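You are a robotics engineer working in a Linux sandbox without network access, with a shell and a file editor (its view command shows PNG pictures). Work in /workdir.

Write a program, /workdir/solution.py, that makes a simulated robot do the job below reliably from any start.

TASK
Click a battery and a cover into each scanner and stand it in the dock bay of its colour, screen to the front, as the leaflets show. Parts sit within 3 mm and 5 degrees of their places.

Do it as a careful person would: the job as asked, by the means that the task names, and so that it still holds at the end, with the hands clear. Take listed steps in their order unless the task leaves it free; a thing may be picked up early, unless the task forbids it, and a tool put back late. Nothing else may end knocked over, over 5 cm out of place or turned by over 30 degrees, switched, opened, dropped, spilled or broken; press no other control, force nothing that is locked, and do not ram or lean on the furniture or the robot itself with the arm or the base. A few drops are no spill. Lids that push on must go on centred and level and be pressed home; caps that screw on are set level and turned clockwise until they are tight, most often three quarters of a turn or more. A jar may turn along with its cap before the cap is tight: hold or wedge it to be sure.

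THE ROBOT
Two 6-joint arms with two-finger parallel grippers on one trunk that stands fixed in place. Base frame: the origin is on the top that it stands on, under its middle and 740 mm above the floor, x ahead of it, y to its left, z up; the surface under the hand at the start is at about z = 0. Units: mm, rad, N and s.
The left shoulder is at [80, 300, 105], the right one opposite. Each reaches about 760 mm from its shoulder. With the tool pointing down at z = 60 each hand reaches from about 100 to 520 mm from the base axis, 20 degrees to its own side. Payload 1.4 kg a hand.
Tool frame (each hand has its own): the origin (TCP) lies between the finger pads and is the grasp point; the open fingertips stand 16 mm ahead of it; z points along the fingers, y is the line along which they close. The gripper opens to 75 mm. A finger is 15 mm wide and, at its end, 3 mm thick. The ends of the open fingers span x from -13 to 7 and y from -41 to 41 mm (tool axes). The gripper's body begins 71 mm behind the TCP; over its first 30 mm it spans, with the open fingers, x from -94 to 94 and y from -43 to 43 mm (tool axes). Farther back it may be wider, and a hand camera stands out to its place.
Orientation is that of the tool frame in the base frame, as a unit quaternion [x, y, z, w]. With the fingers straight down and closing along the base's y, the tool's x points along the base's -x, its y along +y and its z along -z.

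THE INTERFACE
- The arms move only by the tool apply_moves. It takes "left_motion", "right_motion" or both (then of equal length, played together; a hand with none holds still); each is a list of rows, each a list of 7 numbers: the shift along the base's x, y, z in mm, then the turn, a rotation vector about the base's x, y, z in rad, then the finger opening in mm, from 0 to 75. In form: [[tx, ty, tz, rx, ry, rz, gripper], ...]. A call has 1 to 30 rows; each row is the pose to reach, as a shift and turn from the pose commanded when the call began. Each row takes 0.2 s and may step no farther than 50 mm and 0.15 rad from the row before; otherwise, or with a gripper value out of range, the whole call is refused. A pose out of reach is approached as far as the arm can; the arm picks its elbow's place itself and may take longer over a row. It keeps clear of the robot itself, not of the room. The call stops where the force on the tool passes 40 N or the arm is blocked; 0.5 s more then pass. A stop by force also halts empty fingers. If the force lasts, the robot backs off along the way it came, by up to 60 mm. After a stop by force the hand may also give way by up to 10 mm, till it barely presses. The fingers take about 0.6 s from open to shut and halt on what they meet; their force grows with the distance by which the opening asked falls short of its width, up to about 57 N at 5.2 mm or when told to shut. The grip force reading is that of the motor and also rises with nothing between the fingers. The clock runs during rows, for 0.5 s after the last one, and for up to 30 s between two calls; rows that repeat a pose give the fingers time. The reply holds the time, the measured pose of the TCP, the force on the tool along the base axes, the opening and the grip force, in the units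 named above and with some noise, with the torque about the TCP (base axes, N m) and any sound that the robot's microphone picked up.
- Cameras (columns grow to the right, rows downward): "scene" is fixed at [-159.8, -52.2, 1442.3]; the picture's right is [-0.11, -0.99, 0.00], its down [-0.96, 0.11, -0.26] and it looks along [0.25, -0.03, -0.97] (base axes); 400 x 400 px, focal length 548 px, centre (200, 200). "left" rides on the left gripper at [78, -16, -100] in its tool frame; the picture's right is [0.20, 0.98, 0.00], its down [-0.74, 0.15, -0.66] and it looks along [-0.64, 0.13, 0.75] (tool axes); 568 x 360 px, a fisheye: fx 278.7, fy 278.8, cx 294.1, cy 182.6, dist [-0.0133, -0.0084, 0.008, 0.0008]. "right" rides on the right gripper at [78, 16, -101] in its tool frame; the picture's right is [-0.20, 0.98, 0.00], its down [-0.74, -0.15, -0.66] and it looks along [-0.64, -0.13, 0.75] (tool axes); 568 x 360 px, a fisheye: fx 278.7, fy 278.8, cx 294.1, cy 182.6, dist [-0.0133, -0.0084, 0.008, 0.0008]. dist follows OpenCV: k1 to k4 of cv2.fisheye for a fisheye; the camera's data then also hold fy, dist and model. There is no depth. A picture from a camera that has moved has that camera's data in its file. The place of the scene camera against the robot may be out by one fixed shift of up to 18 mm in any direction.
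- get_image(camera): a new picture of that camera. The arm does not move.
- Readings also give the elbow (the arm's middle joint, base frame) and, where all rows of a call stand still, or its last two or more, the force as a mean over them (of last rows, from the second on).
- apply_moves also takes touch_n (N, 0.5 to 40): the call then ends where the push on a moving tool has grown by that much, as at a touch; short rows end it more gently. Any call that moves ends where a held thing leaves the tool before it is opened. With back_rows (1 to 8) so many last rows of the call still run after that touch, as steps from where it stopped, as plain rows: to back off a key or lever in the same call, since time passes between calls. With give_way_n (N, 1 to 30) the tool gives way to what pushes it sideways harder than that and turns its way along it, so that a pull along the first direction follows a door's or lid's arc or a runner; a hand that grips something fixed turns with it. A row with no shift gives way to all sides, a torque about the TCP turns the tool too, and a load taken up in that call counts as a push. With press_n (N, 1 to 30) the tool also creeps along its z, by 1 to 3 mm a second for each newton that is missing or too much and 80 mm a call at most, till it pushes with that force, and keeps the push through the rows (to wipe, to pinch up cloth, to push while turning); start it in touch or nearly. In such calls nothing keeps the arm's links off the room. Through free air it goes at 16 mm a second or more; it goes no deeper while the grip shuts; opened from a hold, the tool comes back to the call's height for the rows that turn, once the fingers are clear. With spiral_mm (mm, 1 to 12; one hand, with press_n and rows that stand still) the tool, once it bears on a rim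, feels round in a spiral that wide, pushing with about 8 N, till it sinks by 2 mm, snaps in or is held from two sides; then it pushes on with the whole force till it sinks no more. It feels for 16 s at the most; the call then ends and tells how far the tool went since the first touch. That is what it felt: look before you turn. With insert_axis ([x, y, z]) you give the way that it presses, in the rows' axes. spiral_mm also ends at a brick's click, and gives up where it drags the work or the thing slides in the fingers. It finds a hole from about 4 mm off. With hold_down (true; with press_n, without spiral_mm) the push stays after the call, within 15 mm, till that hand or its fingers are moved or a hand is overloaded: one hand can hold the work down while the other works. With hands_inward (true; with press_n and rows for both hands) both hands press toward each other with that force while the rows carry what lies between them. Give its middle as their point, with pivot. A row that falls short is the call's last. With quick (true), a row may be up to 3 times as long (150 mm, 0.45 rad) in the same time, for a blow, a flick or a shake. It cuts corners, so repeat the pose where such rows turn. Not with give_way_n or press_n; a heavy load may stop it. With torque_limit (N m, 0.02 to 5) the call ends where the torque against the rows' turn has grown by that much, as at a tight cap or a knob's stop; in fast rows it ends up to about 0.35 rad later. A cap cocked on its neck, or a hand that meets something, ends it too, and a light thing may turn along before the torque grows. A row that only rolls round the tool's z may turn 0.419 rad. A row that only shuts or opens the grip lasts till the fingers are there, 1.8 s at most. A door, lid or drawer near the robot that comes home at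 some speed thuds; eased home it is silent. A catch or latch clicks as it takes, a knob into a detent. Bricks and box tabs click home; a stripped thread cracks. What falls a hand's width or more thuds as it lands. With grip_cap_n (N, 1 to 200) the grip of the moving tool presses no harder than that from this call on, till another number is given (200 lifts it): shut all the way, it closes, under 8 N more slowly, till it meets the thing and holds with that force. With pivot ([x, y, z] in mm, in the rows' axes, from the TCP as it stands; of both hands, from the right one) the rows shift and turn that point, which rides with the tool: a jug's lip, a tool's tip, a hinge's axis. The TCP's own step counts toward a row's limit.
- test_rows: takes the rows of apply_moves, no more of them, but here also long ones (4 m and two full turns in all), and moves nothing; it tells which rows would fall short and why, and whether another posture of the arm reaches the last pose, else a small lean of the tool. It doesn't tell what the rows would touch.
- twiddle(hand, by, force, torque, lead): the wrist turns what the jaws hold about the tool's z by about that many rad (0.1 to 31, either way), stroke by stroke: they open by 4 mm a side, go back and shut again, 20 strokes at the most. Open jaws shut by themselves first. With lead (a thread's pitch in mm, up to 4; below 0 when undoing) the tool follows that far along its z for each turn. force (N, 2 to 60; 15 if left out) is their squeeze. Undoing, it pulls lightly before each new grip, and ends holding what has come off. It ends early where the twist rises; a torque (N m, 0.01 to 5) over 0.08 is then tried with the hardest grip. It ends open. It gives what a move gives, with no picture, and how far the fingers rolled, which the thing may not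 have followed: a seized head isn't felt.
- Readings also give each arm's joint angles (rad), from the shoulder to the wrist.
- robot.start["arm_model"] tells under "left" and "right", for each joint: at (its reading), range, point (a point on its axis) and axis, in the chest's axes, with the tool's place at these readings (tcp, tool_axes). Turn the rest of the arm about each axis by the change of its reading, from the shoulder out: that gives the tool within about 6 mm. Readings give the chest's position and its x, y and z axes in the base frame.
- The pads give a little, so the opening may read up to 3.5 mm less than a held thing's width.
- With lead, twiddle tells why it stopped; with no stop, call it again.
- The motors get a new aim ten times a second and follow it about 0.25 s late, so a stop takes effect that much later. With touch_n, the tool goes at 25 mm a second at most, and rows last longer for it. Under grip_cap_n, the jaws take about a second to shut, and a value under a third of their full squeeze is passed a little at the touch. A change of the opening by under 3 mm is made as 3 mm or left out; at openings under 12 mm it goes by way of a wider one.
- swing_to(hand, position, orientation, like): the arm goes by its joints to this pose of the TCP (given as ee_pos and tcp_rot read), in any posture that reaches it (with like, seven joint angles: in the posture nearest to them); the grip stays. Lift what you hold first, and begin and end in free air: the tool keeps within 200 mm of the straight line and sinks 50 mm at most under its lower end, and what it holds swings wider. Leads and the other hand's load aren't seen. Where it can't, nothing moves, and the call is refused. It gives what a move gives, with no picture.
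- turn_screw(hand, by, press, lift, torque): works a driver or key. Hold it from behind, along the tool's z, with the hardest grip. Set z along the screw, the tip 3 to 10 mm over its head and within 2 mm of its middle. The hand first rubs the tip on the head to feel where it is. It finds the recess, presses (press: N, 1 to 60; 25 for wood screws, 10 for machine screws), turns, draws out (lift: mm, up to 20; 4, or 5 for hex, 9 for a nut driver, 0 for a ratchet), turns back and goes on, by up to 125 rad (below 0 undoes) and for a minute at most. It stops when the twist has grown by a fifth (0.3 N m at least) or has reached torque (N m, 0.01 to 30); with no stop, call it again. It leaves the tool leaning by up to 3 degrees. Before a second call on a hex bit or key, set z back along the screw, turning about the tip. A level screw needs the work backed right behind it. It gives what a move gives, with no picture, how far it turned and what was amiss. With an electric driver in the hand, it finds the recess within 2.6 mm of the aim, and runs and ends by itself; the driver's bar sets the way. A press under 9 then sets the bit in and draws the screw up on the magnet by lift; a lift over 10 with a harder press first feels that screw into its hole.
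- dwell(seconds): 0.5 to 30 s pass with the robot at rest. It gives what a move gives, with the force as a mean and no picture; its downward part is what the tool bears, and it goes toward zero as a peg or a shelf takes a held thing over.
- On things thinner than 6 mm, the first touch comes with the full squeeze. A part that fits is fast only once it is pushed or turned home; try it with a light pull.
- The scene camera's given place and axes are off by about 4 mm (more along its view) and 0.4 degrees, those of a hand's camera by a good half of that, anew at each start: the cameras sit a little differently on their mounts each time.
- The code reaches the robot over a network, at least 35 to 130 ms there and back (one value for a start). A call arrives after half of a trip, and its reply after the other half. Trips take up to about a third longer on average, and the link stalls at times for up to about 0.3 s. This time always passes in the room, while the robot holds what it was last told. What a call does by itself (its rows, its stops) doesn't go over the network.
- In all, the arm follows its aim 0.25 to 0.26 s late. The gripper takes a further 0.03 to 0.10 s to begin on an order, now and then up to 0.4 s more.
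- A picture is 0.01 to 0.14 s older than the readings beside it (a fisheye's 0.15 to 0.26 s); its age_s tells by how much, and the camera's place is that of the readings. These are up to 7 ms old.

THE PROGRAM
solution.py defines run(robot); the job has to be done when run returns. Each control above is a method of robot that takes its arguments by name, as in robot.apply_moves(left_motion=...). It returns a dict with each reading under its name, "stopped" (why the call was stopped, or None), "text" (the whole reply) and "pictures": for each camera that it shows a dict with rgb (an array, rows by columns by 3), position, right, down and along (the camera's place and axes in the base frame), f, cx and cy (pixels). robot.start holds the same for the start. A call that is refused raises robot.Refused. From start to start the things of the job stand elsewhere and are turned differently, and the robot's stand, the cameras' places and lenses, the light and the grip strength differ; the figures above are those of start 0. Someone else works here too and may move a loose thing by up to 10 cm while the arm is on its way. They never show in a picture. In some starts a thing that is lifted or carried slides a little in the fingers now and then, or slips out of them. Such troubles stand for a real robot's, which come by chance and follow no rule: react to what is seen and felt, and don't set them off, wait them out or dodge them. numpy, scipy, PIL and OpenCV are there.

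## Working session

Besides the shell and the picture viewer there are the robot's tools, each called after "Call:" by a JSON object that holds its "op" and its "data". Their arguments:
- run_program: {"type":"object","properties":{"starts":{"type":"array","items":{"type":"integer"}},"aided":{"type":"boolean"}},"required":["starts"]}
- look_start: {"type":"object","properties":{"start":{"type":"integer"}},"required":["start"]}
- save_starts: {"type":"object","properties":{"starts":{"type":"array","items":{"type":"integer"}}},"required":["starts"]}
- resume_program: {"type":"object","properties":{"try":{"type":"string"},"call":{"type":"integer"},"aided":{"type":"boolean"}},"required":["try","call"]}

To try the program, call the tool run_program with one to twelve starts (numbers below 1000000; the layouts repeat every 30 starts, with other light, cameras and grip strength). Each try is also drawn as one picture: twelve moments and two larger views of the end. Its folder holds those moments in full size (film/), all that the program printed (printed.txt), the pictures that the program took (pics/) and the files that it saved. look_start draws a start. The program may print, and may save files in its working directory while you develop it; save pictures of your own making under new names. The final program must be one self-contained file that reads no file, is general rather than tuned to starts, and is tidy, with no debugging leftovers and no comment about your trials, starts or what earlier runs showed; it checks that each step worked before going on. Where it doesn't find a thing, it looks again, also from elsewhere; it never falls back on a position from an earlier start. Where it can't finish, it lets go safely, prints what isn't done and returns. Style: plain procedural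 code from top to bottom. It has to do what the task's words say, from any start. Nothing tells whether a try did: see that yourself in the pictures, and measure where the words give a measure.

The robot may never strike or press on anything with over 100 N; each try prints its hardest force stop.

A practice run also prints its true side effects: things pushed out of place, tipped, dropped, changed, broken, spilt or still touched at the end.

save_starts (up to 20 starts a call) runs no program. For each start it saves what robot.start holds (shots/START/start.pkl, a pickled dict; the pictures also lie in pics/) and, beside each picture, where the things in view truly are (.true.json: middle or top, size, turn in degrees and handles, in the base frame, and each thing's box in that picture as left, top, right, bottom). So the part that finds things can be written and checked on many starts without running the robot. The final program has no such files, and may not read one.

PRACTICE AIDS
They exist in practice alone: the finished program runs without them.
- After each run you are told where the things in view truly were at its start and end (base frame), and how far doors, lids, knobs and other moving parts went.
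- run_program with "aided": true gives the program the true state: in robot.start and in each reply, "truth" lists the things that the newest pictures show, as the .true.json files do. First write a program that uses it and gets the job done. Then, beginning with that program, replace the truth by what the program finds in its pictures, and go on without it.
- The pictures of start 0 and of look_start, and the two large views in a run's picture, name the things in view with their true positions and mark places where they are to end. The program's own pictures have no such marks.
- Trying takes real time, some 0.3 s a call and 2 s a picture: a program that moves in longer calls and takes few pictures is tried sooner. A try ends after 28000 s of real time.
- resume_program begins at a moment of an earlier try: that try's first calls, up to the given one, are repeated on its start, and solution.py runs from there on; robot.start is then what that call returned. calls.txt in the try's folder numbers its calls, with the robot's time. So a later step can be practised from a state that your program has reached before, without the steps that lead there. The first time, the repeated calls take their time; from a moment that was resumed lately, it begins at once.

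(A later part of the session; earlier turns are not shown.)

```bash
cd /workdir && cat src/30_cam.py
```

```text
# ---------------------------------------------------------------- shapes

def solid(points, stuff, radius=0.0):
    """A convex piece of one colour whose edges are rounded by a radius."""
    points = np.array(points, float)
    hull = ConvexHull(points)
    normals = hull.equations[:, :3]
    edges = np.array([(corners[k - 1], corners[k - 2], face, other)
                      for face, (corners, near) in enumerate(zip(hull.simplices, hull.neighbors))
                      for k, other in enumerate(near) if other > face and normals[face] @ normals[other] < 0.9999])
    planes = np.unique(normals.round(5) + 0.0, axis=0)
    if radius:
        bevels = normals[edges[:, 2]] + normals[edges[:, 3]]
        planes = np.vstack([planes, bevels / np.linalg.norm(bevels, axis=1)[:, None]])
    return {"ends": points[edges[:, :2]], "faces": normals[edges[:, 2:]], "planes": planes,
            "levels": (points @ planes.T).max(0) + radius, "stuff": stuff, "radius": radius}


def prism(corners, low, high, stuff):
    return solid([(x, y, z) for z in (low, high) for x, y in corners], stuff)


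def box(xs, ys, zs, stuff, radius=0.0):
    inset = np.array([radius, -radius])
    return solid([(x, y, z) for x in xs + inset for y in ys + inset for z in zs + inset], stuff, radius)


@lru_cache(None)
def shape(kind, colour=None, battery=None, cover=None):
    if kind == "scanner":
        back = [box((-22.6, 22.6), (-32.6, 32.6), (18, 18.9), "black")]
        if cover:
            back = [box((-26.05, 26.05), (-36, 36), (18, 31.5), "black" if cover == "home" else "blind")]
        elif battery:
            back.append(box((-17, 17), (-27, 27), (20, 27 if battery == "home" else 32), "blind"))
        return [box((-27.85, 27.85), (-74.8, 74.8), (0, 18), colour, 2.9), *back,
                box((-25, 25), (45.9, 74.6), (12, 28), colour, 4.5), box((-25, 25), (-46, 72), (-0.1, 0), "black"),
                box((-10.05, 10.05), (-7.6, 0.85), (-0.2, -0.1), "orange"), box((-20.1, 20.1), (-43.7, -11), (-0.2, -0.1), "grey"),
                box((-22, 22), (-46, -44), (-0.2, -0.1), "blind")]
    if kind == "battery":
        corners = [(-17.6, -27.7), (17.6, -27.7), (17.6, 15.6), (5.3, 27.7), (-17.6, 27.7)]
        return [prism(corners, 17.7, 17.9, "grey"), prism(corners, 0, 17.7, "shade"),
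                prism([(-7.65, 6.14), (4.65, 6.14), (-1.5, 13.16)], 17.9, 18, "black"),
                box((-11.1, 7.8), (-21.7, -16), (17.9, 18), "print")]
    if kind == "cover":
        return [box((-26.05, 26.05), (-36, 36), (0, 13.3), "black")]
    pieces = [box((-179.9, 179.9), (-34.2, 34.2), (0, 10.6), "black")]
    for name in COLOURS:
        across = (bay_x(name) - 36.4, bay_x(name) + 36.4)
        pieces += [box(across, (-17.2, 17.2), (10.6, BAY_TOP), name), box(across, (-17.2, -13), (BAY_TOP, BAY_TOP + 0.04), "lit " + name)]
    return pieces


def shape_of(thing):
    return shape(thing["kind"], thing["colour"], thing.get("battery"), thing.get("cover"))


def bay_x(colour):
    return (COLOURS.index(colour) - 1.5) * BAY_PITCH


def bay_pose(colour):
    """A scanner's pose when it stands in its bay, head up and screen to the front."""
    upright = frame([[-1, 0, 0], [0, 0, 1], [0, 1, 0]], [bay_x(colour), 0, BAY_FLOOR])
    return find("dock")["pose"] @ upright @ shift(*np.negative(FOOT))


@lru_cache(64)
def hand_shape(gap, stuff):
    """The fingers as the camera sees them, for a fit ("finger") or with all that hides the view ("blind")."""
    tip = [(x, y, 17.05) for x in (6.1, -7.2) for y in (0, 2)]
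    knee = [(6.1, 0, -11.1), (6.1, 7, -11.1), (-28.5, 0, -11.1), (-28.5, 2, -11.1)]
    root = [(6.1, 24, -52), (6.1, 0, -52), (-48.8, 0, -40), (-48.8, 2, -40)]
    pieces, body = [tip + knee, knee + root], []
    if stuff == "blind":
        pieces.append(root + [(x, y, z) for x, z in ((6.1, -64), (-100, -56)) for y in (0, 24)])
        body = [box((-94, 8), (-66, 66), (-230, -62), stuff), box((8, 60), (-30, 30), (-125, -95), stuff)]
    return [solid([(x, s * (y + gap / 2 + 0.57), z) for x, y, z in piece], stuff)
            for s in (-1, 1) for piece in pieces] + body


def entry(piece, eye, directions):
    """How far rays run till they enter a convex piece."""
    gap = piece["levels"] + (1.5 if piece["stuff"] == "blind" else 0) - piece["planes"] @ eye
    rate = directions @ piece["planes"].T
    run = gap / np.where(np.abs(rate) < 1e-9, 1e-9, rate)
    enters, leaves = np.where(rate < 0, run, -np.inf).max(1), np.where(rate >= 0, run, np.inf).min(1)
    return np.where((enters < leaves) & (leaves > 0), enters, np.inf)


# ---------------------------------------------------------------- cameras

def camera_pose(picture):
    axes = np.transpose([picture["right"], picture["down"], picture["along"]])
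    return frame(Rotation.from_matrix(axes).as_matrix(), picture["position"])


def eye_pose(hand):
    return tool_pose(hand) @ arms[hand]["mount"]


def project(lens, points):
    """Pixels of points in the camera's frame."""
    aside = np.hypot(points[..., 0], points[..., 1]) + 1e-9
    angle = np.arctan2(aside, points[..., 2])
    scale = angle * np.polyval(np.r_[lens["dist"][::-1], 1], angle ** 2) / aside
    return np.stack([lens["cx"] + lens["f"] * scale * points[..., 0], lens["cy"] + lens["fy"] * scale * points[..., 1]], -1)


def in_picture(lens, points, border=4):
    pixels = project(lens, points)
    inside = (pixels > border) & (pixels < np.array(lens["rgb"].shape[1::-1]) - 1 - border)
    return inside.all(-1) & (points[..., 2] > 0.55 * np.linalg.norm(points, axis=-1))


def tones(rgb):
    """Brightness, redness and blueness, all logarithmic."""
    level = np.log(np.asarray(rgb, np.float32) + np.float32(12))
    return np.stack([level.mean(-1), 2 * (level[..., 0] - level[..., 1]), 2 * (level[..., 2] - level[..., 1])], -1)


def sample(image, pixels):
    return cv2.remap(image, pixels.astype(np.float32), None, cv2.INTER_LINEAR, borderMode=cv2.BORDER_REPLICATE)


def take_picture(hand):
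    picture = ask("get_image", camera=hand)["pictures"][hand]
    note_joints(hand, read_joints(hand, camera_pose(picture) @ inverse(arms[hand]["stated mount"])))
    world["looks"] += 1
    soft = cv2.GaussianBlur(picture["rgb"].astype(np.float32), (0, 0), 0.6)
    return dict(picture, hand=hand, soft=soft, tones=tones(soft))


# ---------------------------------------------------------------- fitting outlines

def outline(picture, pieces, pose, others):
    """Points on the visible outline of a shape at a pose in the camera's frame, with the step in tone across each.

    others holds the poses and shapes of what may stand in front of it or behind it.
    """
    eye, rows = inverse(pose)[:3, 3], []
    for number, piece in enumerate(pieces):
        facing = np.einsum("efi,ei->ef", piece["faces"], piece["ends"][:, 0] - eye)
        for edge in np.flatnonzero((facing[:, 0] * facing[:, 1] < 0) & (piece["stuff"] not in ("blind", "shade"))):
            first, last = piece["ends"][edge]
            length = np.linalg.norm(last - first)
            count = int(length / 2.5)
            along = (0.8 + (np.arange(count) + 0.5) / max(count, 1) * (length - 1.6)) / length
            out = np.cross(last - first, first - eye)
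            out *= np.sign(out @ piece["faces"][edge].sum(0)) / np.linalg.norm(out)
            rows.append(np.c_[first + along[:, None] * (last - first) + piece["radius"] * out,
                              np.tile(np.r_[out, number], (count, 1))])
    rows = np.vstack(rows)
    points, out, owner = rows[:, :3], rows[:, 3:6] @ pose[:3, :3].T, rows[:, 6].astype(int)
    seen = apply(pose, points)
    depth = np.linalg.norm(seen, axis=1)
    rays, pixels = seen / depth[:, None], project(picture, seen)
    tangent = project(picture, seen + 0.2 * np.cross(out, rays)) - pixels
    normal = tangent[:, ::-1] * [1, -1] / np.linalg.norm(tangent, axis=1)[:, None]
    normal *= np.sign(((project(picture, seen + 0.2 * out) - pixels) * normal).sum(1))[:, None]
    hits, stuff = [], []
    for place, parts in [(pose, pieces)] + others:
        hits += [entry(piece, inverse(place)[:3, 3], rays @ place[:3, :3]) for piece in parts]
        stuff += [piece["stuff"] for piece in parts]
    hits, stuff = np.transpose(hits + [depth + 1e4]), np.array(stuff + ["table"])
    hits[np.arange(len(hits)), owner] = np.inf
    behind, own = hits.argmin(1), hits[:, :len(pieces)]
    exposed = (own.min(1) > depth - 0.7) & ((behind >= len(pieces)) | (stuff[behind] != stuff[owner]))
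    tone = tones([PAINT[name] for name in stuff])
    step = tone[behind] - tone[owner]
    good = exposed & in_picture(picture, seen) & (hits.min(1) > depth - 0.7) & (stuff[behind] != "blind")
    good &= np.linalg.norm(step, axis=1) > 0.1
    return {"points": points[good], "pixels": pixels[good], "normal": normal[good], "step": step[good],
            "owner": owner[good], "share": good.sum() / exposed.sum()}


def match(picture, edges, reach):
    """For each point of an outline, how far out the picture's edge lies, and how clear it is (0 to 1)."""
    offsets = np.arange(-reach - 3, reach + 3.01, 0.5)
    normal = edges["normal"][:, None]
    across = edges["pixels"][:, None] + offsets[:, None] * normal
    tone, colour = [np.mean([sample(picture[layer], across + aside * normal[..., ::-1] * [1, -1])
                             for aside in (-1.2, 0, 1.2)], 0) for layer in ("tones", "soft")]
    size = np.linalg.norm(edges["step"], axis=1)[:, None]
    profile = np.einsum("nsc,nc->ns", tone, edges["step"] / size)
    rise, offsets = profile[:, 8:-4] - profile[:, 4:-8], offsets[6:-6]
    best = (np.minimum(rise, 0.5 * size + 0.1 * rise) * np.exp(-0.5 * (offsets / reach) ** 2)).argmax(1)
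    index = np.arange(len(best))
    near = colour[index[:, None], best[:, None] + np.arange(13)]
    profile = np.einsum("nsc,nc->ns", near, near[:, 9:11].mean(1) - near[:, 2:4].mean(1))
    slope = np.maximum(profile[:, 3:-1] - profile[:, 1:-3], 0)
    slope = np.maximum(slope - 0.4 * slope.max(1)[:, None], 0) + 1e-9
    clear = np.clip(rise[index, best] / (0.04 + 0.12 * size[:, 0]) - 0.5, 0, 1)
    return offsets[best] + slope @ np.arange(-2, 2.1, 0.5) / slope.sum(1), clear


def fit(picture, pieces, expected, spread, others, guess=None, reaches=(10, 6, 3, 2)):
    """Fits a shape's pose in the camera's frame, given where it is expected and the covariance of that."""
    pose, prior = expected if guess is None else guess, np.linalg.inv(spread)
    for reach in reaches:
        edges = outline(picture, pieces, pose, others)
        if len(edges["points"]) < 10:
            return {"pose": pose, "quality": 0.0, "share": 0.0, "information": np.zeros((6, 6))}
        points, normal = edges["points"], edges["normal"]
        offsets, clear = match(picture, edges, reach)
        goal = edges["pixels"] + offsets[:, None] * normal
        for scale in (0.8, 0.4, 0.25, 0.2):
            seen = apply(pose, points)
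            pixels = project(picture, seen)
            rates = ((project(picture, seen + 0.01 * pose[:3, :3].T[:, None]) - pixels) * normal).sum(-1).T / 0.01
            rates = np.c_[rates, np.cross(points, rates)]
            miss = ((goal - pixels) * normal).sum(1)
            weight = clear / (1 + (miss / (scale * reach)) ** 2) ** 2 / (0.5 * reach) ** 2
            information = rates.T @ (rates * weight[:, None])
            pull = rates.T @ (weight * miss) + prior @ untwist(inverse(pose) @ expected)
            pose = pose @ twist(np.linalg.solve(information + prior, pull))
    votes = np.minimum(1, 20 / np.bincount(edges["owner"])[edges["owner"]]) * np.linalg.norm(edges["step"], axis=1).clip(0, 0.7)
    close = np.abs(miss) < np.maximum(1, 0.65 * picture["f"] / np.linalg.norm(seen, axis=1))
    return {"pose": pose, "quality": np.average(clear * close, weights=votes), "share": edges["share"], "information": information}


def surroundings(picture, thing=None, own_hand=True, without=None):
    """Poses in the camera's frame, and shapes, of the hands and of the things near one thing."""
    hand = picture["hand"]
    to_eye = inverse(eye_pose(hand))
    found = [(to_eye @ tool_pose(name), hand_shape(round(arms[name]["gap"], 1), "blind")[:7 if name == hand else 8])
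             for name in HANDS if name != hand or own_hand]
    for other in things:
        span = 330 if thing is None or "dock" in (thing["kind"], other["kind"]) else 200
        near = other["hand"] or apart(other["pose"], thing["pose"] if thing else tool_pose(hand)) < span
        if near and other is not thing and other is not without:
            found.append((to_eye @ other["pose"], shape_of(other)))
    return found


def fit_mount(picture):
    """Learns from the fingers' outline how the camera sits on the hand."""
    arm = arms[picture["hand"]]
    found = fit(picture, hand_shape(round(arm["gap"], 1), "finger"), inverse(arm["mount"]), arm["mount spread"],
                surroundings(picture, own_hand=False))
    if found["quality"] > 0.6:
        arm["mount"] = inverse(found["pose"])
        arm["mount spread"] = np.linalg.inv(np.linalg.inv(arm["mount spread"]) + 0.3 * found["information"])
```

```bash
cd /workdir && cat src/40_look.py
```

```text
# ---------------------------------------------------------------- keeping track

def slot_of(thing):
    return 30 + 3 * thing["slot"] + np.arange(3)


def loosen(thing, place, angle, afresh=False):
    """Makes a thing's place and turn on the table less certain."""
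    rows = slot_of(thing)
    if afresh:
        world["spread"][rows] = world["spread"][:, rows] = 0
    world["spread"][rows, rows] += np.square([place, place, angle])


def new_thing(kind, colour, pose):
    free = min(set(range(SLOTS)) - {thing["slot"] for thing in things})
    thing = {"kind": kind, "colour": colour, "pose": pose, "hand": None, "slot": free, "seen": None, "lost": False,
             "askew": False, "failures": 0}
    loosen(thing, 40, 0.5, afresh=True)
    return thing


def lay_flat(thing, pose, place=40, angle=0.5):
    """Notes that a thing lies flat on the table at about this pose."""
    thing.update(pose=flat(*pose[:2, 3], yaw_of(pose)), askew=False)
    loosen(thing, place, angle, afresh=True)


def forget(thing):
    things[:] = [other for other in things if other is not thing]


def lose(thing):
    """Notes that a thing is not where it was, or not in the fingers any more."""
    if thing["hand"]:
        arms[thing["hand"]]["held"] = thing["hand"] = None
    lay_flat(thing, thing["pose"])
    if thing["kind"] in SEAT:
        forget(thing)
    thing["lost"], world["last seen"] = True, thing["pose"]


def prediction(hand, thing):
    """A thing's pose in a camera's frame, how that depends on all that is estimated, and its covariance."""
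    pose, links = thing["pose"], np.zeros((6, len(world["spread"])))
    own_axes = np.kron(np.eye(2), pose[:3, :3].T)
    for name, sign in ((hand, -1), (thing["hand"], 1)):
        if name:
            rates = jacobian(name, true_joints(name), pose[:3, 3])
            links[:, arms[name]["first"]:][:, :15] += sign * own_axes @ np.c_[rates, rates, np.eye(6, 3)]
    noise = np.diag(np.square([0.1, 0.1, 0.15, 0.002, 0.002, 0.001]))
    if thing["hand"]:
        noise = noise + grip_spread(thing["grip"], 1.0, 0.02)
    else:
        links[:, slot_of(thing)] = own_axes[:, [0, 1, 5]]
        noise = noise + thing["askew"] * np.diag(np.square([4, 4, 4, 0.12, 0.12, 0.05]))
    return inverse(eye_pose(hand)) @ pose, links, links @ world["spread"] @ links.T + noise


def correct(change):
    for hand in HANDS:
        arms[hand]["bias"] += change[arms[hand]["first"]:][:15]
    for thing in things:
        x, y, yaw = change[slot_of(thing)]
        thing["pose"] = frame(turn([0, 0, yaw]) @ thing["pose"][:3, :3], thing["pose"][:3, 3] + [x, y, 0])
    for thing in things:
        if thing["hand"]:
            thing["pose"] = tool_pose(thing["hand"]) @ thing["grip"]
        elif thing.get("docked"):
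            thing["pose"] = bay_pose(thing["colour"])


def try_fit(picture, thing, guess=None, others=None):
    expected, links, spread = prediction(picture["hand"], thing)
    found = fit(picture, shape_of(thing), expected, spread, others or surroundings(picture, thing), guess)
    miss = untwist(inverse(expected) @ found["pose"])
    return dict(found, miss=miss, links=links, spread=spread, surprise=miss @ np.linalg.solve(spread, miss))


def convincing(found, share=0.35, quality=0.6):
    return found["quality"] > quality and found["share"] > share and found["surprise"] < 45


def take_in(thing, found):
    """Kalman update of the joints' offsets and of all places with one fit. A thing that lies askew is taken as seen."""
    if thing["askew"] and not thing["hand"]:
        thing["pose"] = thing["pose"] @ twist(found["miss"])
    else:
        prior = np.linalg.inv(found["spread"])
        gain = world["spread"] @ found["links"].T @ prior
        world["spread"] -= gain @ (found["spread"] - np.linalg.inv(prior + found["information"])) @ gain.T
        correct(gain @ found["miss"])
    thing.update(seen=world["looks"], lost=False)


# ---------------------------------------------------------------- finding things

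def top_view(picture, height, grain):
    """Tones, less the table's, of a level plane as seen from above: x, y, the tones and where they are known."""
    eye = eye_pose(picture["hand"])
    x, y = np.meshgrid(np.arange(-20, 540, grain), eye[1, 3] + np.arange(-400, 400, grain), indexing="ij")
    points = np.stack([x, y, np.full(x.shape, height)], -1)
    seen = apply(inverse(eye), points)
    known = in_picture(picture, seen, 1) & (np.linalg.norm(seen, axis=-1) < 2.3 * (eye[2, 3] - height))
    for place, pieces in blinds(picture):
        for piece in pieces:
            known[known] = entry(piece, inverse(place)[:3, 3], seen[known] @ place[:3, :3]) > 1
    tone = sample(picture["tones"], project(picture, seen))
    plain = tone[known & (x > 100) & (x < 440) & (y < wall_y())]
    if len(plain) < 200:
        return x, y, tone, known & False
    middle = np.median(plain, 0)
    plain = plain[(plain[:, 0] >= middle[0]) & (np.linalg.norm(plain[:, 1:] - middle[1:], axis=1) < 0.5)]
    return x, y, tone - (np.median(plain, 0) if len(plain) else middle), known


def blinds(picture):
    """What the picture's own hand, and what it holds, hide."""
    arm = arms[picture["hand"]]
    found = [(inverse(arm["mount"]), hand_shape(round(arm["gap"], 1), "blind")[:7])]
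    return found + ([(inverse(arm["mount"]) @ arm["held"]["grip"], shape_of(arm["held"]))] if arm["held"] else [])


def likeness(tone, stuff):
    """From 0 to 1, how much tones, less the table's, look like this stuff."""
    strength = np.hypot(tone[..., 1], tone[..., 2])
    if stuff == "black":
        return np.clip((-0.3 - tone[..., 0]) / 0.2, 0, 1) * np.clip((1.1 - strength) / 0.3, 0, 1)
    if stuff == "grey":
        return np.clip((tone[..., 2] - 0.1) / 0.15, 0, 1) * np.clip((1.0 - strength) / 0.2, 0, 1)
    hue = (tones(PAINT[stuff]) - tones(PAINT["table"]))[1:]
    return np.clip((3 * tone[..., 1:] @ hue / np.linalg.norm(hue) - 2 * strength - 0.4) / 0.3, 0, 1)


def templates(kind, colour, x, y):
    """For points in a thing's own frame: each stuff, where it has to be, and where it must not be."""
    def within(across, along, middle=0.0):
        return (np.abs(x - middle) < across) & (np.abs(y) < along)

    if kind == "dock":
        return [(name, within(36, 16, bay_x(name)), within(56, 45, bay_x(name)) & ~within(42, 30, bay_x(name)))
                for name in COLOURS]
    across, along = np.divide(SIZE[kind][:2], 2)
    body, ring = within(across - 1, along - 1), within(across + 16, along + 16) & ~within(across + 4, along + 4)
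    if kind == "scanner":
        return [(colour, body & ~within(25, 36), ring | within(16, 26))]
    return [("black" if kind == "cover" else "grey", body, ring)]


def candidates(view, kind, colour):
    """The best matches (x, y, yaw) of a thing's template in a top view."""
    x, y, tone, known = view
    grain = x[1, 0] - x[0, 0]
    size = int((190 if kind == "dock" else np.hypot(*SIZE[kind][:2]) / 2 + 18) / grain)
    dx, dy = np.meshgrid(*[np.arange(-size, size + 1) * grain] * 2, indexing="ij")
    maps = {stuff: (likeness(tone, stuff) * known).astype(np.float32) for stuff, _, _ in templates(kind, colour, dx, dy)}
    if sum(layer.sum() for layer in maps.values()) * grain ** 2 < 900:
        return []
    yaws = np.radians(np.arange(-105, -74, 5) if kind == "dock" else np.arange(0, 180, 10))
    scores = []
    for yaw in yaws:
        parts = templates(kind, colour, dx * np.cos(yaw) + dy * np.sin(yaw), dy * np.cos(yaw) - dx * np.sin(yaw))
        scores.append(np.mean([cv2.filter2D(maps[stuff], -1, yes / yes.sum() - no / no.sum(), borderType=cv2.BORDER_CONSTANT)
                               for stuff, yes, no in parts], 0))
    best, turned, found = np.max(scores, 0), np.argmax(scores, 0), []
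    while len(found) < (7 if kind in SEAT else 2) and best.max() > (0.2 if kind == "dock" else 0.4):
        at = np.unravel_index(best.argmax(), best.shape)
        found.append((x[at], y[at], yaws[turned[at]]))
        best[np.hypot(x - x[at], y - y[at]) < 40] = 0
    return found


def taken(pose):
    """Whether a place lies on the robot, or on something that this look has already found."""
    others = [thing for thing in things if thing["seen"] != world["looks"] and not thing.get("docked")]
    place = np.r_[pose[:2, 3], 8][None]
    return min(trunk_distance(place)[0], *(block_distance(place, *block)[0] for block in blocks(others))) < 8


def adopt(picture, kind, colour, seen):
    """Fits a candidate, given in the camera's frame, either way round. Takes it in as a known thing or a new one."""
    pose = eye_pose(picture["hand"]) @ seen
    if taken(pose) or any(thing.get(kind) and not thing["hand"] and apart(thing["pose"], pose) < 45 for thing in things):
        return
    stale = [thing for thing in all_of(kind, colour) if not thing["hand"] and thing["seen"] != world["looks"]]
    known = min(stale, key=lambda thing: apart(thing["pose"], pose), default=None)
    fresh = new_thing(kind, colour, flat(*pose[:2, 3], yaw_of(pose)))
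    fresh.update({part: known.get(part) for part in SEAT} if known else {})
    others = surroundings(picture, fresh, without=known)
    tries = [try_fit(picture, dict(fresh, pose=fresh["pose"] @ flat(0, 0, yaw)), others=others)
             for yaw in ((0, np.pi) if kind in ("scanner", "battery") else (0,))]
    best, *rivals = sorted(tries, key=lambda found: -found["quality"])
    if not convincing(best, 0.3 if kind == "dock" else 0.55) or best["quality"] < (0.85 if kind == "cover" else 0.68):
        return
    if any(best["quality"] < 0.08 + other["quality"] for other in rivals):
        return
    for yaw in () if known is None else (0, np.pi) if kind == "cover" else (0,):
        guess = best["pose"] @ flat(0, 0, yaw)
        found = try_fit(picture, known, guess)
        if convincing(found, 0.3) and distance(found["pose"], guess) < 15:
            return take_in(known, found)
    pose = eye_pose(picture["hand"]) @ best["pose"]
    if known and (kind not in SEAT or apart(known["pose"], pose) < 35):
        fresh = known
    else:
        things.append(fresh)
    lay_flat(fresh, pose)
    take_in(fresh, try_fit(picture, fresh, best["pose"]))


@lru_cache(None)
def skin(kind, colour, battery, cover):
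    """Points all over a thing, from its middle; their outward directions; and whether each is coloured, black or grey."""
    half, pieces, rows = np.divide(SIZE[kind], 2), shape(kind, colour, battery, cover), []
    for axis, sign in product(range(3), (1, -1)):
        out = sign * np.eye(3)[axis]
        grid = [[0] if k == axis else np.linspace(2 - half[k], half[k] - 2, int(half[k] / 3.5) + 1) for k in range(3)]
        rays = np.array(list(product(*grid))) - 9000 * out
        runs = np.array([entry(piece, 9000 * out + [0, 0, half[2]], rays) for piece in pieces])
        for ray, run, piece in zip(rays, runs.min(0), runs.argmin(0)):
            if run < np.inf:
                rows.append(np.r_[9000 * out + run * ray, out, {colour: 0, "black": 1}.get(pieces[piece]["stuff"], 2)])
    rows = np.array(rows)
    return rows[:, :3], rows[:, 3:6], rows[:, 6].astype(int)


def news(picture, thing):
    """Top views that are positive where a thing's colour, black or grey shows and nothing known accounts for it."""
    x, y, tone, known = top_view(picture, 15, 3.0)
    eye, cells = eye_pose(picture["hand"])[:3, 3], np.stack([x, y, 15 + 0 * x], -1)
    known &= (leaflet_distance(cells) > -40) & (y < wall_y()) & (np.hypot(x, y) > 60)
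    for plate in blocks(things):
        known &= block_distance(cells, *plate) > 14
    layers = []
    for stuffs in ([thing["colour"] or "red"], ["black"], ["grey", "shade"]):
        hidden = np.zeros(x.shape, np.uint8)
        for other in things:
            back = inverse(other["pose"])
            for piece in shape_of(other) if other is not thing and not other["lost"] else ():
                if piece["stuff"] in stuffs:
                    hidden[known] |= entry(piece, apply(back, [eye])[0], (cells[known] - eye) @ back[:3, :3].T) < np.inf
        like = likeness(tone, stuffs[0]) * (1 - likeness(tone + [0.25, 0, 0], "black") * (stuffs[0] == "grey"))
        hidden = cv2.dilate(hidden, np.ones((3, 3))) > 0
        layers.append(cv2.blur(np.where(hidden, np.minimum(like - 0.5, 0), like - 0.5) * known, (2, 2)))
    return cells, np.array(layers)


def rough_poses(picture, thing):
    """Poses at any slant in which a thing best covers what is new in a picture, by random search."""
    cells, layers = news(picture, thing)
    points, normals, stuff = skin(thing["kind"], thing["colour"], thing.get("battery"), thing.get("cover"))
    eye, chance, scanner = eye_pose(picture["hand"])[:3, 3], np.random.default_rng(0), thing["kind"] == "scanner"
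    seeds = cells[cv2.blur(layers[list(SIZE).index(thing["kind"]) * 2 % 3], (5, 5)) > 0.3]
    seeds = seeds[np.linalg.norm(seeds[:, :2] - world["last seen"][:2, 3], axis=1) < (600 if scanner else 220)]
    if len(seeds) < 12:
        return []

    def rate(tries):
        rotation = Rotation.from_euler("ZXY", tries[:, 3:]).as_matrix()
        middle = np.c_[tries[:, :2], np.abs(tries[:, 2]) - (rotation[:, 2] @ points.T).min(1)]
        rays = points @ np.swapaxes(rotation, 1, 2) + (middle - eye)[:, None]
        area = np.maximum(0, -np.einsum("npi,npi->np", rays, normals @ np.swapaxes(rotation, 1, 2))) / -rays[..., 2] ** 3
        at = ((eye[:2] - cells[0, 0, :2] + rays[..., :2] * (15 - eye[2]) / rays[..., 2:]) / 3 + 0.5).astype(int)
        at = np.clip(at, 0, np.subtract(cells.shape[:2], 1))
        scores = (area * layers[stuff, at[..., 0], at[..., 1]]).sum(1) - (rotation[:, 2, 2] < 0.8) * (not scanner)
        return scores, frame(rotation, middle) @ shift(z=-SIZE[thing["kind"]][2] / 2)

    tries = chance.normal(0, [25 if scanner else 8] * 2 + [8, 9, 0.2, 0.2], (2500, 6))
    tries[:, :2] += chance.choice(seeds, 2500)[:, :2]
    tries[:, 5] += scanner * chance.choice([0, 0, 2, 2, 1, 3], 2500) * np.pi / 2
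    tries = tries[np.argsort(-rate(tries)[0])[:24]]
    for size in (1, 1, 0.7, 0.7, 0.5, 0.5, 0.3, 0.3, 0.2, 0.2):
        steps = chance.normal(0, size * np.array([7, 7, 5, 0.15, 0.15, 0.2]), (30, 24, 6)) * np.arange(30).clip(0, 1)[:, None, None]
        scores = rate((tries + steps).reshape(-1, 6))[0].reshape(30, 24)
        tries = tries + steps[scores.argmax(0), np.arange(24)]
    scores, poses = rate(tries)
    found = []
    for pose in poses[np.argsort(-scores)][:(scores > 0).sum()]:
        found += [pose] * all(distance(pose, other) > 8 for other in found)
    return found[:6]


def could_lie(thing, pose, eye):
    """Whether a pose is near the table and in nothing else. A small part has to show its top."""
    balls, height = load_balls(thing["kind"]), SIZE[thing["kind"]][2]
    middle = apply(pose, [[0, 0, height / 2]])
    facing = pose[:3, 2] @ (eye - middle[0]) / np.linalg.norm(middle - eye)
    outside = min(block_distance(middle + [0, 0, height / 2], *block)[0] for block in blocks([thing]))
    lowest = (apply(pose, balls[:, :3])[:, 2] - balls[:, 3]).min()
    return -6 < lowest < 45 and outside > -2 and (facing > 0.5 and pose[2, 2] > 0.75 or thing["kind"] == "scanner")


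def adopt_askew(picture, thing):
    """Looks for a thing that has fallen and lies on something, on its side or on its back."""
    kind, eye, fits = thing["kind"], eye_pose(picture["hand"]), []
    for pose, yaw in product(rough_poses(picture, thing), (0,) if kind == "cover" else (0, np.pi)):
        others = surroundings(picture, dict(thing, pose=pose), without=thing)
        found = fit(picture, shape_of(thing), inverse(eye) @ pose @ flat(0, 0, yaw), np.diag(np.square([8, 8, 8, 0.2, 0.2, 0.2])),
                    others, reaches=(12, 8, 5, 3, 2))
        if found["share"] > 0.6 and could_lie(thing, eye @ found["pose"], eye[:3, 3]):
            fits.append((found["quality"], eye @ found["pose"]))
    quality, pose = max(fits, key=lambda found: found[0], default=(0, None))
    rival = max((score for score, other in fits if other[:3, 1] @ pose[:3, 1] < 0 and kind != "cover"), default=0)
    if quality < max(rival + 0.06, 0.85 if kind == "cover" else 0.72):
        return
    for other in things if kind in SEAT else ():
        if other["kind"] == kind and apart(other["pose"], pose) < 15:
            return
        if other["kind"] == "scanner" and not other["hand"] and not other["lost"]:
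            off = inverse(seat_of(other["pose"], kind)) @ pose
            if np.linalg.norm(off[:3, 3]) < (25 if other.get(kind) else 2.5 * (off[2, 2] > 0.98)):
                other[kind] = other.get(kind) or "loose"
                return
    if kind in SEAT:
        things.append(thing)
    loosen(thing, 1, 0.01, afresh=True)
    thing.update(pose=pose, askew=True, lost=False, seen=world["looks"])


def recheck(picture, thing):
    """Fits a known thing where it is expected. Returns the fit, or None where that is no use."""
    expected, _, spread = prediction(picture["hand"], thing)
    reach = 190 if thing["kind"] == "dock" else SIZE[thing["kind"]][1] / 2
    ends = apply(expected, np.array([[0, 0, 0], [1, 0, 0], [-1, 0, 0], [0, 1, 0], [0, -1, 0]]) * reach)
    if np.trace(spread[:3, :3]) > 150 or not (in_picture(picture, ends) & (np.linalg.norm(ends, axis=1) < 420)).any():
        return None
    found = try_fit(picture, thing)
    if convincing(found):
        take_in(thing, found)
    return found


def check_bay(picture, scanner):
    """Whether a picture shows a scanner at the bottom of its bay. If so, notes that, and whether it leans."""
    standing = dict(scanner, pose=bay_pose(scanner["colour"]), slot=find("dock")["slot"], askew=False)
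    expected, _, spread = prediction(picture["hand"], standing)
    spread += np.diag(np.square([2, 2, 2, 0.05, 0.05, 0.05]))
    found = fit(picture, shape_of(scanner), expected, spread, surroundings(picture, standing, without=scanner))
    off = inverse(expected) @ found["pose"]
    if found["quality"] < 0.55 or found["share"] < 0.25 or np.abs(apply(off, [FOOT])[0] - FOOT).max() > 6:
        return False
    scanner.update(docked=True, lost=False, askew=False, pose=standing["pose"], lean=untwist(off)[3])
    return True


def sits_in_seat(picture, scanner, kind, within):
    """Whether a picture shows a battery or cover within so many mm of its seat."""
    part = dict(scanner, kind=kind, colour=None, pose=seat_of(scanner["pose"], kind))
    expected, _, spread = prediction(picture["hand"], part)
    spread += np.diag(np.square([1.5, 1.5, 2, 0.05, 0.05, 0.03]))
    others = surroundings(picture, part, without=scanner) + [(expected @ shift(z=-SEAT[kind]), shape("scanner", scanner["colour"]))]
    found = fit(picture, shape_of(part), expected, spread, others)
    return found["quality"] > 0.6 and distance(expected, found["pose"]) < within


def grip_spread(grip, slid, rolled):
    """Covariance, in a held part's frame, of a grip that may have slid and rolled between the pads."""
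    causes = np.kron(np.eye(2), grip[:3, :3].T)
    causes[:3, 3:] = grip[:3, :3].T @ np.cross(np.eye(3), grip[:3, 3] - [0, 0, 10]).T
    causes = causes * [slid, 0.3, slid, 0.004 + rolled / 10, rolled, 0.004 + rolled / 10]
    return causes @ causes.T


def fit_hold(picture):
    """Fits the held part's pose in the fingers, as it was taken or slid since. False where it is not seen there."""
    arm = arms[picture["hand"]]
    thing, to_eye, best = arm["held"], inverse(arm["mount"]), (0.55, None, False)
    if not thing:
        return True
    tries = [(thing["taken as"], 0.8, 0.015, 0)] + [(thing["grip"], 4, 0.12, roll) for roll in (0, 0.15, -0.15, 0.3, -0.3)]
    for grip, slid, rolled, roll in tries:
        spread = grip_spread(grip, slid, rolled)
        guess = to_eye @ shift(z=10) @ twist([0, 0, 0, 0, roll, 0]) @ shift(z=-10) @ thing["grip"]
        found = fit(picture, shape_of(thing), to_eye @ grip, spread, surroundings(picture, thing), guess, (14, 8, 4, 2))
        miss, score = untwist(inverse(to_eye @ grip) @ found["pose"]), found["quality"] + 0.1 * (slid < 1)
        if score > best[0] and miss @ np.linalg.solve(spread, miss) < 30:
            best = score, arm["mount"] @ found["pose"], slid > 1
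        if best[0] > (0.85 if slid > 1 else 1):
            break
    _, grip, slid = best
    thing["unseen"] = thing["unseen"] + 1 if grip is None else 0
    if grip is not None:
        thing.update({"grip": grip, "pose": tool_pose(picture["hand"]) @ grip, "taken as": grip if slid else thing["taken as"]})
    return grip is not None


def check_hold(picture):
    if not fit_hold(picture):
        raise Trouble("the %s is not seen in the fingers" % arms[picture["hand"]]["held"]["kind"])


def glance(picture, target):
    """Fits a target where it is expected. Returns whether it is there."""
    if target["kind"] != "dock" and not target["hand"]:
        loosen(target, 0.6, 0.006)
    found = try_fit(picture, target)
    if convincing(found, 0.08, 0.45 if target["kind"] == "dock" else 0.6):
        take_in(target, found)
    return target["seen"] == world["looks"]


def look_at(hand, target):
    """Takes a picture of a target. Looks again, and all round, where it is not there."""
    for _ in range(2):
        picture = take_picture(hand)
        check_hold(picture)
        if glance(picture, target):
            return
        ask("dwell", seconds=0.5)
    if not target["hand"]:
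        survey(picture)
    if target["seen"] != world["looks"]:
        if not target["hand"] and target["kind"] != "dock":
            lose(target)
        raise Trouble("the %s is not where it was" % target["kind"])


def look_around(hand):
    picture = take_picture(hand)
    if arms[hand]["held"]:
        check_hold(picture)
    elif arms[hand]["gap"] > 40:
        fit_mount(picture)
    survey(picture)


def survey(picture):
    """Checks all known things in a picture, and finds new or moved ones."""
    hand = picture["hand"]
    for kind, colour in [("scanner", colour) for colour in COLOURS] + [("dock", None), ("cover", None), ("battery", None)]:
        known = all_of(kind, colour)
        fits = [None if thing["hand"] or thing.get("docked") else recheck(picture, thing) for thing in known]
        if kind == "scanner" and known and known[0]["lost"] and known[0].get("cover"):
            check_bay(picture, known[0])
        settled = any(thing["hand"] or thing.get("docked") or thing["seen"] == world["looks"] for thing in known)
        if kind in SEAT or not settled:
            to_eye = inverse(eye_pose(hand))
            view = top_view(picture, {"scanner": 12, "dock": 30, "cover": 7, "battery": 12}[kind], 3.0)
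            for x, y, yaw in candidates(view, kind, colour):
                adopt(picture, kind, colour, to_eye @ flat(x, y, yaw))
        for thing, found in zip(known, fits):
            gone = found and found["share"] > 0.8 and found["quality"] < 0.4 or not thing["askew"] and taken(thing["pose"])
            if kind in SEAT and gone and not thing["hand"] and thing["seen"] != world["looks"]:
                lose(thing)
    for thing in [thing for thing in things if thing["lost"]]:
        adopt_askew(picture, thing)
    for kind in SEAT:
        if missing(kind) and world["last seen"] is not None:
            adopt_askew(picture, new_thing(kind, None, world["last seen"]))


def missing(*kinds):
    """How many things of the job, or of some kinds, are not known or are not where they were."""
    there = [thing["kind"] for thing in things if not thing["lost"]] + [kind for thing in things for kind in SEAT if thing.get(kind)]
    return sum(max(0, (1 if kind == "dock" else len(COLOURS)) - there.count(kind)) for kind in kinds or (*SIZE, "dock"))
```

```bash
cd /workdir && cat src/50_plan.py src/70_job.py
```

```text
# ---------------------------------------------------------------- choosing grips and places

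def grip_for(kind, yaw, tilt, along=0.0):
    """A part's pose in the tool frame when the fingers take it from above, with their lowest corner at TIP_HEIGHT."""
    tool = pointing([0, 0, 0], yaw, tilt)
    tips = apply(tool, [(6.1, 0, 17), (-7.2, 0, 17)])
    pad = apply(tool, [(-1.5, 0, 12)])[0]
    return inverse(shift(-pad[0], along - pad[1], TIP_HEIGHT[kind] - tips[:, 2].min()) @ tool)


def front_grip(slant, along):
    """A scanner's pose in the tool frame when the fingers take it from the screen side, slanting toward its foot."""
    return inverse(frame(turn([slant, 0, 0]) @ turn([0, 0, -np.pi / 2]), [0, along, 9]) @ shift(z=-8))


def end_for_end(grip):
    """The turn, a half one or none, after which a scanner in this grip has its foot on the camera's side."""
    return flat(0, 0, np.pi * (grip[0, 1] > 0))


def slant_of(grip):
    """How far the fingers slant along a scanner that they hold from the screen side."""
    return np.arctan2(-(grip @ end_for_end(grip))[2, 1], grip[2, 2])


@lru_cache(None)
def grips(kind):
    """Ways to take a part off the table, the best first. Some serve to fit it or pass it on, others only to move it."""
    width, length, _ = SIZE[kind]
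    found = []
    for yaw in (90, -90, 0, 180) if kind == "battery" else (90, -90):
        across = width if yaw % 180 else length
        for tilt in (0, 12, -12, 24, -24, 35, -35):
            for along in {"scanner": (-12, -30, 12), "cover": (0, 20, -20), "battery": (0, -14)[:1 + bool(yaw % 180)]}[kind]:
                for spare in (18, 11):
                    cost = abs(tilt) / 12 + abs(along) / 30 + (yaw % 180 == 0) + 1.5 * (spare < 15) + 0.2 * (yaw < 0)
                    serves = yaw == 90 and along < 0 if kind == "scanner" else yaw % 180 != 0 and along == 0
                    found.append({"cost": cost, "grip": grip_for(kind, *np.radians([yaw, tilt]), along),
                                  "opening": across + spare, "width": across, "serves": serves and abs(tilt) <= 12})
    return sorted(found, key=lambda way: way["cost"])


def room_at(hand, tools, opening, skip=(), load=None):
    """For each tool pose, the room round the arm there and a little above it; negative where it is out of reach."""
    tools = np.reshape(tools, (-1, 4, 4))
    room = np.full(len(tools), 99.0)
    for height in (0, 35):
        q = joints_for(hand, shift(z=height) @ tools)
        room[joint_room(hand, q) < (0.0 if height else 0.05)] = -99
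        for some in np.array_split(np.flatnonzero(room > 0), len(room) // 300 + 1):
            if len(some):
                room[some] = np.minimum(room[some], clearance(hand, q[some], opening, load, skip, partner=False))
    return room


def risk_at(hand, tools):
    """The cost of tool poses that are near a joint's stop, near the robot itself, or near where a step has failed."""
    q = joints_for(hand, tools)
    cost = 10 * np.maximum(0, 0.2 - joint_room(hand, q)) + np.maximum(0, 18 - own_room(hand, q)) / 3
    for snag in world["snags"]:
        away = np.linalg.norm((tools - snag) * [21, 21, 21, 1], axis=(1, 2))
        cost += 3 * (away < 5) + (away < 50)
    return cost


@lru_cache(None)
def askew_grips(kind):
    """More ways to take a part, for one that does not lie flat or lies screen up."""
    found = [dict(way, cost=way["cost"] + 1, grip=way["grip"] @ shift(z=-4), serves=False) for way in grips(kind) if kind != "battery"]
    for slant, along, yaw, spare in product((35, 24, 12, 0, -12) if kind == "scanner" else (), (30, 18, 42), (0, np.pi), (18, 11)):
        cost = abs(slant - 24) / 24 + abs(along - 30) / 20 + 1.5 * (spare < 15) + yaw / 4
        found.append({"cost": cost, "grip": front_grip(np.radians(slant), along) @ flat(0, 0, yaw), "opening": 56 + spare,
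                      "width": 56, "serves": False})
    return grips(kind) + found


def picks(thing, hands=HANDS):
    """The hands and grips that can take a thing as it lies, with their cost, the best first."""
    found, known = [], askew_grips(thing["kind"]) if thing["askew"] else grips(thing["kind"])
    for hand, opening in product(hands if thing["failures"] < 6 else (), {way["opening"] for way in known}):
        ways = [way for way in known if way["opening"] == opening]
        tools = thing["pose"] @ inverse([way["grip"] for way in ways])
        room = room_at(hand, tools, opening, [thing])
        tips = apply(tools, list(product((6.1, -7.2), (-opening / 2, opening / 2), [17])))
        fine = np.flatnonzero((room > 2.5) & (tips[..., 2].min(1) > 1.5))
        if len(fine):
            costs = risk_at(hand, tools[fine]) + np.maximum(0, 8 - room[fine]) / 2
            found += [(ways[k]["cost"] + cost, hand, ways[k]) for k, cost in zip(fine, costs)]
    return sorted(found, key=lambda pick: pick[0])


def best_reach(tools, thing):
    """The hand, and the one of these tool poses, with which a thing is best touched."""
    options = []
    for hand in HANDS:
        fine = np.flatnonzero(room_at(hand, tools, 45, [thing]) > 3)
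        options += [(risk_at(hand, tools[[k]])[0] + 0.8 * k / len(tools), hand, k) for k in fine]
    if not options:
        raise Trouble("the %s is out of reach" % thing["kind"])
    return min(options)[1:]


def seat_of(scanner_pose, kind):
    return scanner_pose @ shift(z=SEAT[kind])


def seat_turn(hand, grip, scanner, kind):
    """The turn with which a part in this grip is best set on its seat (a cover goes either way round), or None."""
    yaws = np.array([0, np.pi] if kind == "cover" else [0])
    tools = np.array([seat_of(scanner["pose"], kind) @ flat(0, 0, yaw) @ inverse(grip) for yaw in yaws])
    fine = room_at(hand, tools, SIZE[kind][0] + 10, [scanner]) > 2.5
    if fine.any() and abs(grip[1, 0]) > 0.9 and grip[2, 2] < -0.93:
        return yaws[(joint_room(hand, joints_for(hand, tools)) + 9 * fine).argmax()]
    return None


def held_at(grip):
    """How far from a part's middle, toward its head, the pads hold it."""
    return apply(inverse(grip), [PADS])[0, 1]


def docking_hand(colour):
    return "left" if bay_pose(colour)[1, 3] > 0 else "right"


def docks(hand, colour, grip, room=0.08):
    """Whether a hand reaches a scanner's bay with this grip on it."""
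    tools = np.array([shift(z=height) @ bay_pose(colour) @ inverse(grip) for height in (0, 45)])
    return grip[0, 1] < 0 and slant_of(grip) > 0.5 and joint_room(hand, joints_for(hand, tools)).min() > room


def docking_grip(hand, colour, along):
    """The more the fingers slant, the better the camera sees the scanner's foot, and the shorter is the reach."""
    choices = [front_grip(slant, along) for slant in np.radians([65, 60, 55, 50, 45, 40])]
    return next((grip for grip in choices if docks(hand, colour, grip, 0.17)), choices[-1])


def table_spots(xs, ys, yaws):
    x, y, yaw = [part.ravel() for part in np.meshgrid(xs, ys, np.radians(yaws))]
    return frame(turn(np.outer(yaw, [0, 0, 1])), np.c_[x, y, 0 * x])


def room_on_table(thing, spots, skip=()):
    """For each spot, how far a thing that lay there would stay from everything else."""
    balls = load_balls(thing["kind"])
    centres = apply(spots, balls[:, :3])
    gaps = [block_distance(centres, *block) for block in blocks([thing, *skip])]
    gaps += [np.linalg.norm(centres[..., :2], axis=-1) - 110, leaflet_distance(centres) - 30, wall_y() - 120 - centres[..., 1]]
    gaps += [np.linalg.norm(centres[..., :2] - foot_of(hand)[:2], axis=-1) - 130 for hand in HANDS]
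    return (np.min(gaps, 0) - balls[:, 3]).min(1)


def plan_move(thing, spots, costs):
    """The hand, grip and spot that bring a thing to a cheap one of these spots, or else a good step toward it."""
    options = picks(thing)
    free = room_on_table(thing, spots)
    costs = np.where(free > 12, costs + np.maximum(0, 25 - free) / 8, np.inf)
    if not options or not np.isfinite(costs).any():
        raise Trouble("the %s cannot be taken, or has no place to go" % thing["kind"])
    goal = spots[costs.argmin()]
    for direct in (True, False):
        if not direct:
            spots = table_spots(range(170, 381, 30), range(-420, 421, 35), range(0, 360, 20))
            free = room_on_table(thing, spots)
            turned = np.abs(np.angle((spots[:, 0, 0] + 1j * spots[:, 1, 0]) / (goal[0, 0] + 1j * goal[1, 0])))
            costs = np.where(free > 22, np.linalg.norm(spots[:, :2, 3] - goal[:2, 3], axis=1) / 50 + 2 * turned, np.inf)
        order = np.argsort(costs)[:min(np.isfinite(costs).sum(), 1200)]
        plans = []
        for cost, hand, way in options[:16]:
            tools = spots[order] @ inverse(way["grip"])
            near = np.flatnonzero(joint_room(hand, joints_for(hand, tools)) > 0.12)[:150]
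            fine = near[room_at(hand, tools[near], way["opening"], [thing]) > 6] if len(near) else near
            if len(fine):
                total = cost + costs[order[fine]] + risk_at(hand, tools[fine])
                plans.append((total.min(), hand, way, spots[order[fine[total.argmin()]]]))
        if plans:
            return min(plans, key=lambda plan: plan[0])[1:]
    raise Trouble("there is no way to move the %s" % thing["kind"])


def handy(scanner, spots, skip):
    """For each spot, whether the hands could do all that is left to do with a scanner that lay there."""
    giver = OTHER[docking_hand(scanner["colour"])]
    fine = np.ones(len(spots), bool)
    for hand, kind in ((giver, "scanner"), ("left", "battery"), ("right", "cover")):
        if not scanner.get(kind) and fine.any():
            seats = spots[fine] @ shift(z=SEAT.get(kind, 0))
            holds = [grip_for(kind, yaw, 0) for yaw in (np.pi / 2, -np.pi / 2)] if kind in SEAT else [grips(kind)[0]["grip"]]
            room = np.max([room_at(hand, seats @ inverse(grip), SIZE[kind][0] + 11, skip) for grip in holds], 0)
            fine[fine] = (room > 3) & (np.linalg.norm(seats[:, :3, 3] - foot_of(hand), axis=1) < 445)
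    return fine


# ---------------------------------------------------------------- the job

def seek(kind, colour=None):
    """Searches, if need be, till a thing of this kind is known."""
    def found():
        return [thing for thing in all_of(kind, colour) if not thing["lost"]]

    known = find(kind, colour)
    if not (known and search(found, known["pose"]) or search(found)):
        world["troubles"] += 6
        raise Trouble("no %s is to be seen" % kind)
    return found()[0]


def take_up(thing):
    """Picks a thing up in whatever way it can be taken, or else drags it."""
    for _, hand, way in picks(thing):
        return pick_up(hand, thing, way)
    drag(thing)


def move(thing, spots, costs):
    """Brings a thing to a cheap one of these spots, or a step toward it."""
    if not picks(thing):
        return drag(thing)
    hand, way, spot = plan_move(thing, spots, costs)
    pick_up(hand, thing, way)
    put_down(hand, spot)


def bring_to_middle(scanner):
    """Moves a scanner to where both hands can work at it, or first moves what lies in the way there."""
    loose = [thing for thing in things if thing["kind"] != "dock" and not thing.get("docked")]
    spots = table_spots(range(200, 321, 30), range(-80, 81, 20), range(-180, 180, 15))
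    spots = spots[handy(scanner, spots, loose)]
    costs = np.hypot(spots[:, 0, 3] - 250, spots[:, 1, 3]) / 40 + np.abs(np.arctan2(spots[:, 0, 0], -spots[:, 1, 0]))
    others = [thing for thing in loose if thing is not scanner]
    blocked = np.array([room_on_table(scanner, spots, [thing for thing in things if thing is not other]) < 16
                        for other in others]).reshape(-1, len(spots))
    if not blocked.any(0).all():
        return move(scanner, spots, np.where(blocked.any(0), np.inf, costs))
    best = (costs + 5 * blocked.sum(0)).argmin()
    blocker = others[blocked[:, best].argmax()]
    aside = table_spots(range(170, 351, 30), range(-420, 421, 30), np.degrees(yaw_of(blocker["pose"])) + np.arange(-45, 46, 15))
    balls = apply(aside, load_balls(blocker["kind"])[:, :3])
    clear = block_distance(balls, spots[best], np.array(SIZE["scanner"]) / 2).min(1) > 40
    move(blocker, aside[clear], np.linalg.norm(aside[clear, :2, 3] - blocker["pose"][:2, 3], axis=1) / 100)


def fetch(kind, scanner):
    """Takes up a battery or cover so that it can be fitted, or else lays one where it can be taken so."""
    seek(kind)
    ways = [(hand, way) for hand in HANDS for way in grips(kind) if way["serves"] and seat_turn(hand, way["grip"], scanner, kind) is not None]
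    options = [(cost, hand, way, part) for part in all_of(kind) for cost, hand, way in picks(part)]
    if not options:
        return drag(min(all_of(kind), key=lambda part: apart(part["pose"], scanner["pose"])))
    direct = [any(option[1] == hand and option[2] is way for hand, way in ways) for option in options]
    best = np.argmin([option[0] - 3 * straightaway for option, straightaway in zip(options, direct)])
    _, hand, way, part = options[best]
    if direct[best]:
        return pick_up(hand, part, way)
    side = 1 if kind == "battery" else -1
    spots = table_spots(range(200, 351, 30), side * np.arange(60, 421, 30), np.degrees(yaw_of(scanner["pose"])) + np.arange(-75, 76, 15))
    turned = np.abs(np.arccos(np.clip(spots[:, :2, 0] @ scanner["pose"][:2, 0], -1, 1)))
    move(part, spots, np.hypot(spots[:, 0, 3] - 300, spots[:, 1, 3] - side * 220) / 100 + turned)


def go_on_holding(hand, scanner, needs):
    """Brings what a hand holds to its place, or lays it aside where the grip is no good for that."""
    thing = arms[hand]["held"]
    if thing["unseen"] > 1:
        return set_down(hand)
    if thing["kind"] == needs and not scanner["askew"] and seat_turn(hand, thing["grip"], scanner, needs) is not None:
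        return fit_part(hand, thing, scanner)
    if thing is scanner and not needs:
        along = held_at(scanner["grip"])
        if from_front(scanner) and docks(hand, scanner["colour"], scanner["grip"], 0.04) and along > 15:
            return stand_in_dock(hand, scanner)
        if not from_front(scanner) and hand != docking_hand(scanner["colour"]) and along < 10 and scanner["grip"][0, 1] < -0.9:
            return hand_over(hand, scanner, docking_grip(OTHER[hand], scanner["colour"], max(along + 46, 30)))
    lay_aside(hand)


def next_step(colour):
    """Does the next thing that the scanner of this colour needs."""
    if missing() > world["missed"]:
        search(lambda: missing() <= world["missed"], world["last seen"])
    world["missed"] = missing()
    seek("dock")
    scanner = seek("scanner", colour)
    needs = next((kind for kind in SEAT if scanner.get(kind) != "home"), None)
    for hand in HANDS:
        if arms[hand]["held"]:
            return go_on_holding(hand, scanner, needs)
    for thing in sorted(things, key=lambda thing: -thing["pose"][2, 3]):
        if thing["askew"]:
            return take_up(thing)
    if scanner.get("docked"):
        return None if finished(colour) else straighten(scanner)
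    if scanner.get(needs):
        return press_home(scanner, needs)
    takes = [pick for pick in picks(scanner, hands=[OTHER[docking_hand(colour)]]) if pick[2]["serves"]]
    if not handy(scanner, scanner["pose"][None], [scanner])[0] or not (needs or takes):
        bring_to_middle(scanner)
    elif needs:
        fetch(needs, scanner)
    else:
        pick_up(takes[0][1], scanner, takes[0][2])


def recover():
    """Frees the hands after a step has failed, and notes what has slipped from them."""
    for hand in sorted(HANDS, key=lambda hand: bool(arms[hand]["held"])):
        arm = arms[hand]
        relax(hand)
        command(hand, [arm["q"] + arm["play"]] * 2)
        if tool_pose(hand)[2, 3] < 50 or clearance(hand, true_joints(hand), arm["gap"], load_of(hand))[0] < 12:
            withdraw(hand, up=35) if arm["held"] else withdraw(hand, back=45)


def attempt(step, *arguments):
    """Runs a step. Where it fails, says why and frees the hands."""
    for action in (lambda: step(*arguments), recover, recover):
        try:
            return action()
        except Exception as trouble:
            world["troubles"] += 1
            print("Trouble:", trouble)


def finished(colour):
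    """Whether the scanner of this colour stands in its bay, upright or as well as it could be stood."""
    return any(scanner.get("docked") and (scanner["lean"] < 0.022 or scanner.get("straightened", 0) > 4)
               for scanner in all_of("scanner", colour))


def work():
    for colour in COLOURS:
        patience = world["troubles"] + 20
        for _ in range(60):
            if not finished(colour) and world["troubles"] < patience:
                attempt(next_step, colour)
    for step in (lay_aside, lay_aside, set_down, set_down, park, park):
        for hand in HANDS:
            if bool(arms[hand]["held"]) != (step is park):
                attempt(step, hand)
    left = [colour for colour in COLOURS if not finished(colour)]
    print("Not done: the scanners " + ", ".join(left) if left else "All four scanners stand in their bays.")


def run(robot):
    world.update(robot=robot, lens=robot.start["pictures"], spread=np.zeros((30 + 3 * SLOTS,) * 2), looks=0, clicks=0, troubles=0)
    world.update({"snags": [], "missed": 0, "last seen": None})
    for hand in HANDS:
        set_up_arm(hand, robot.start)
    work()
```

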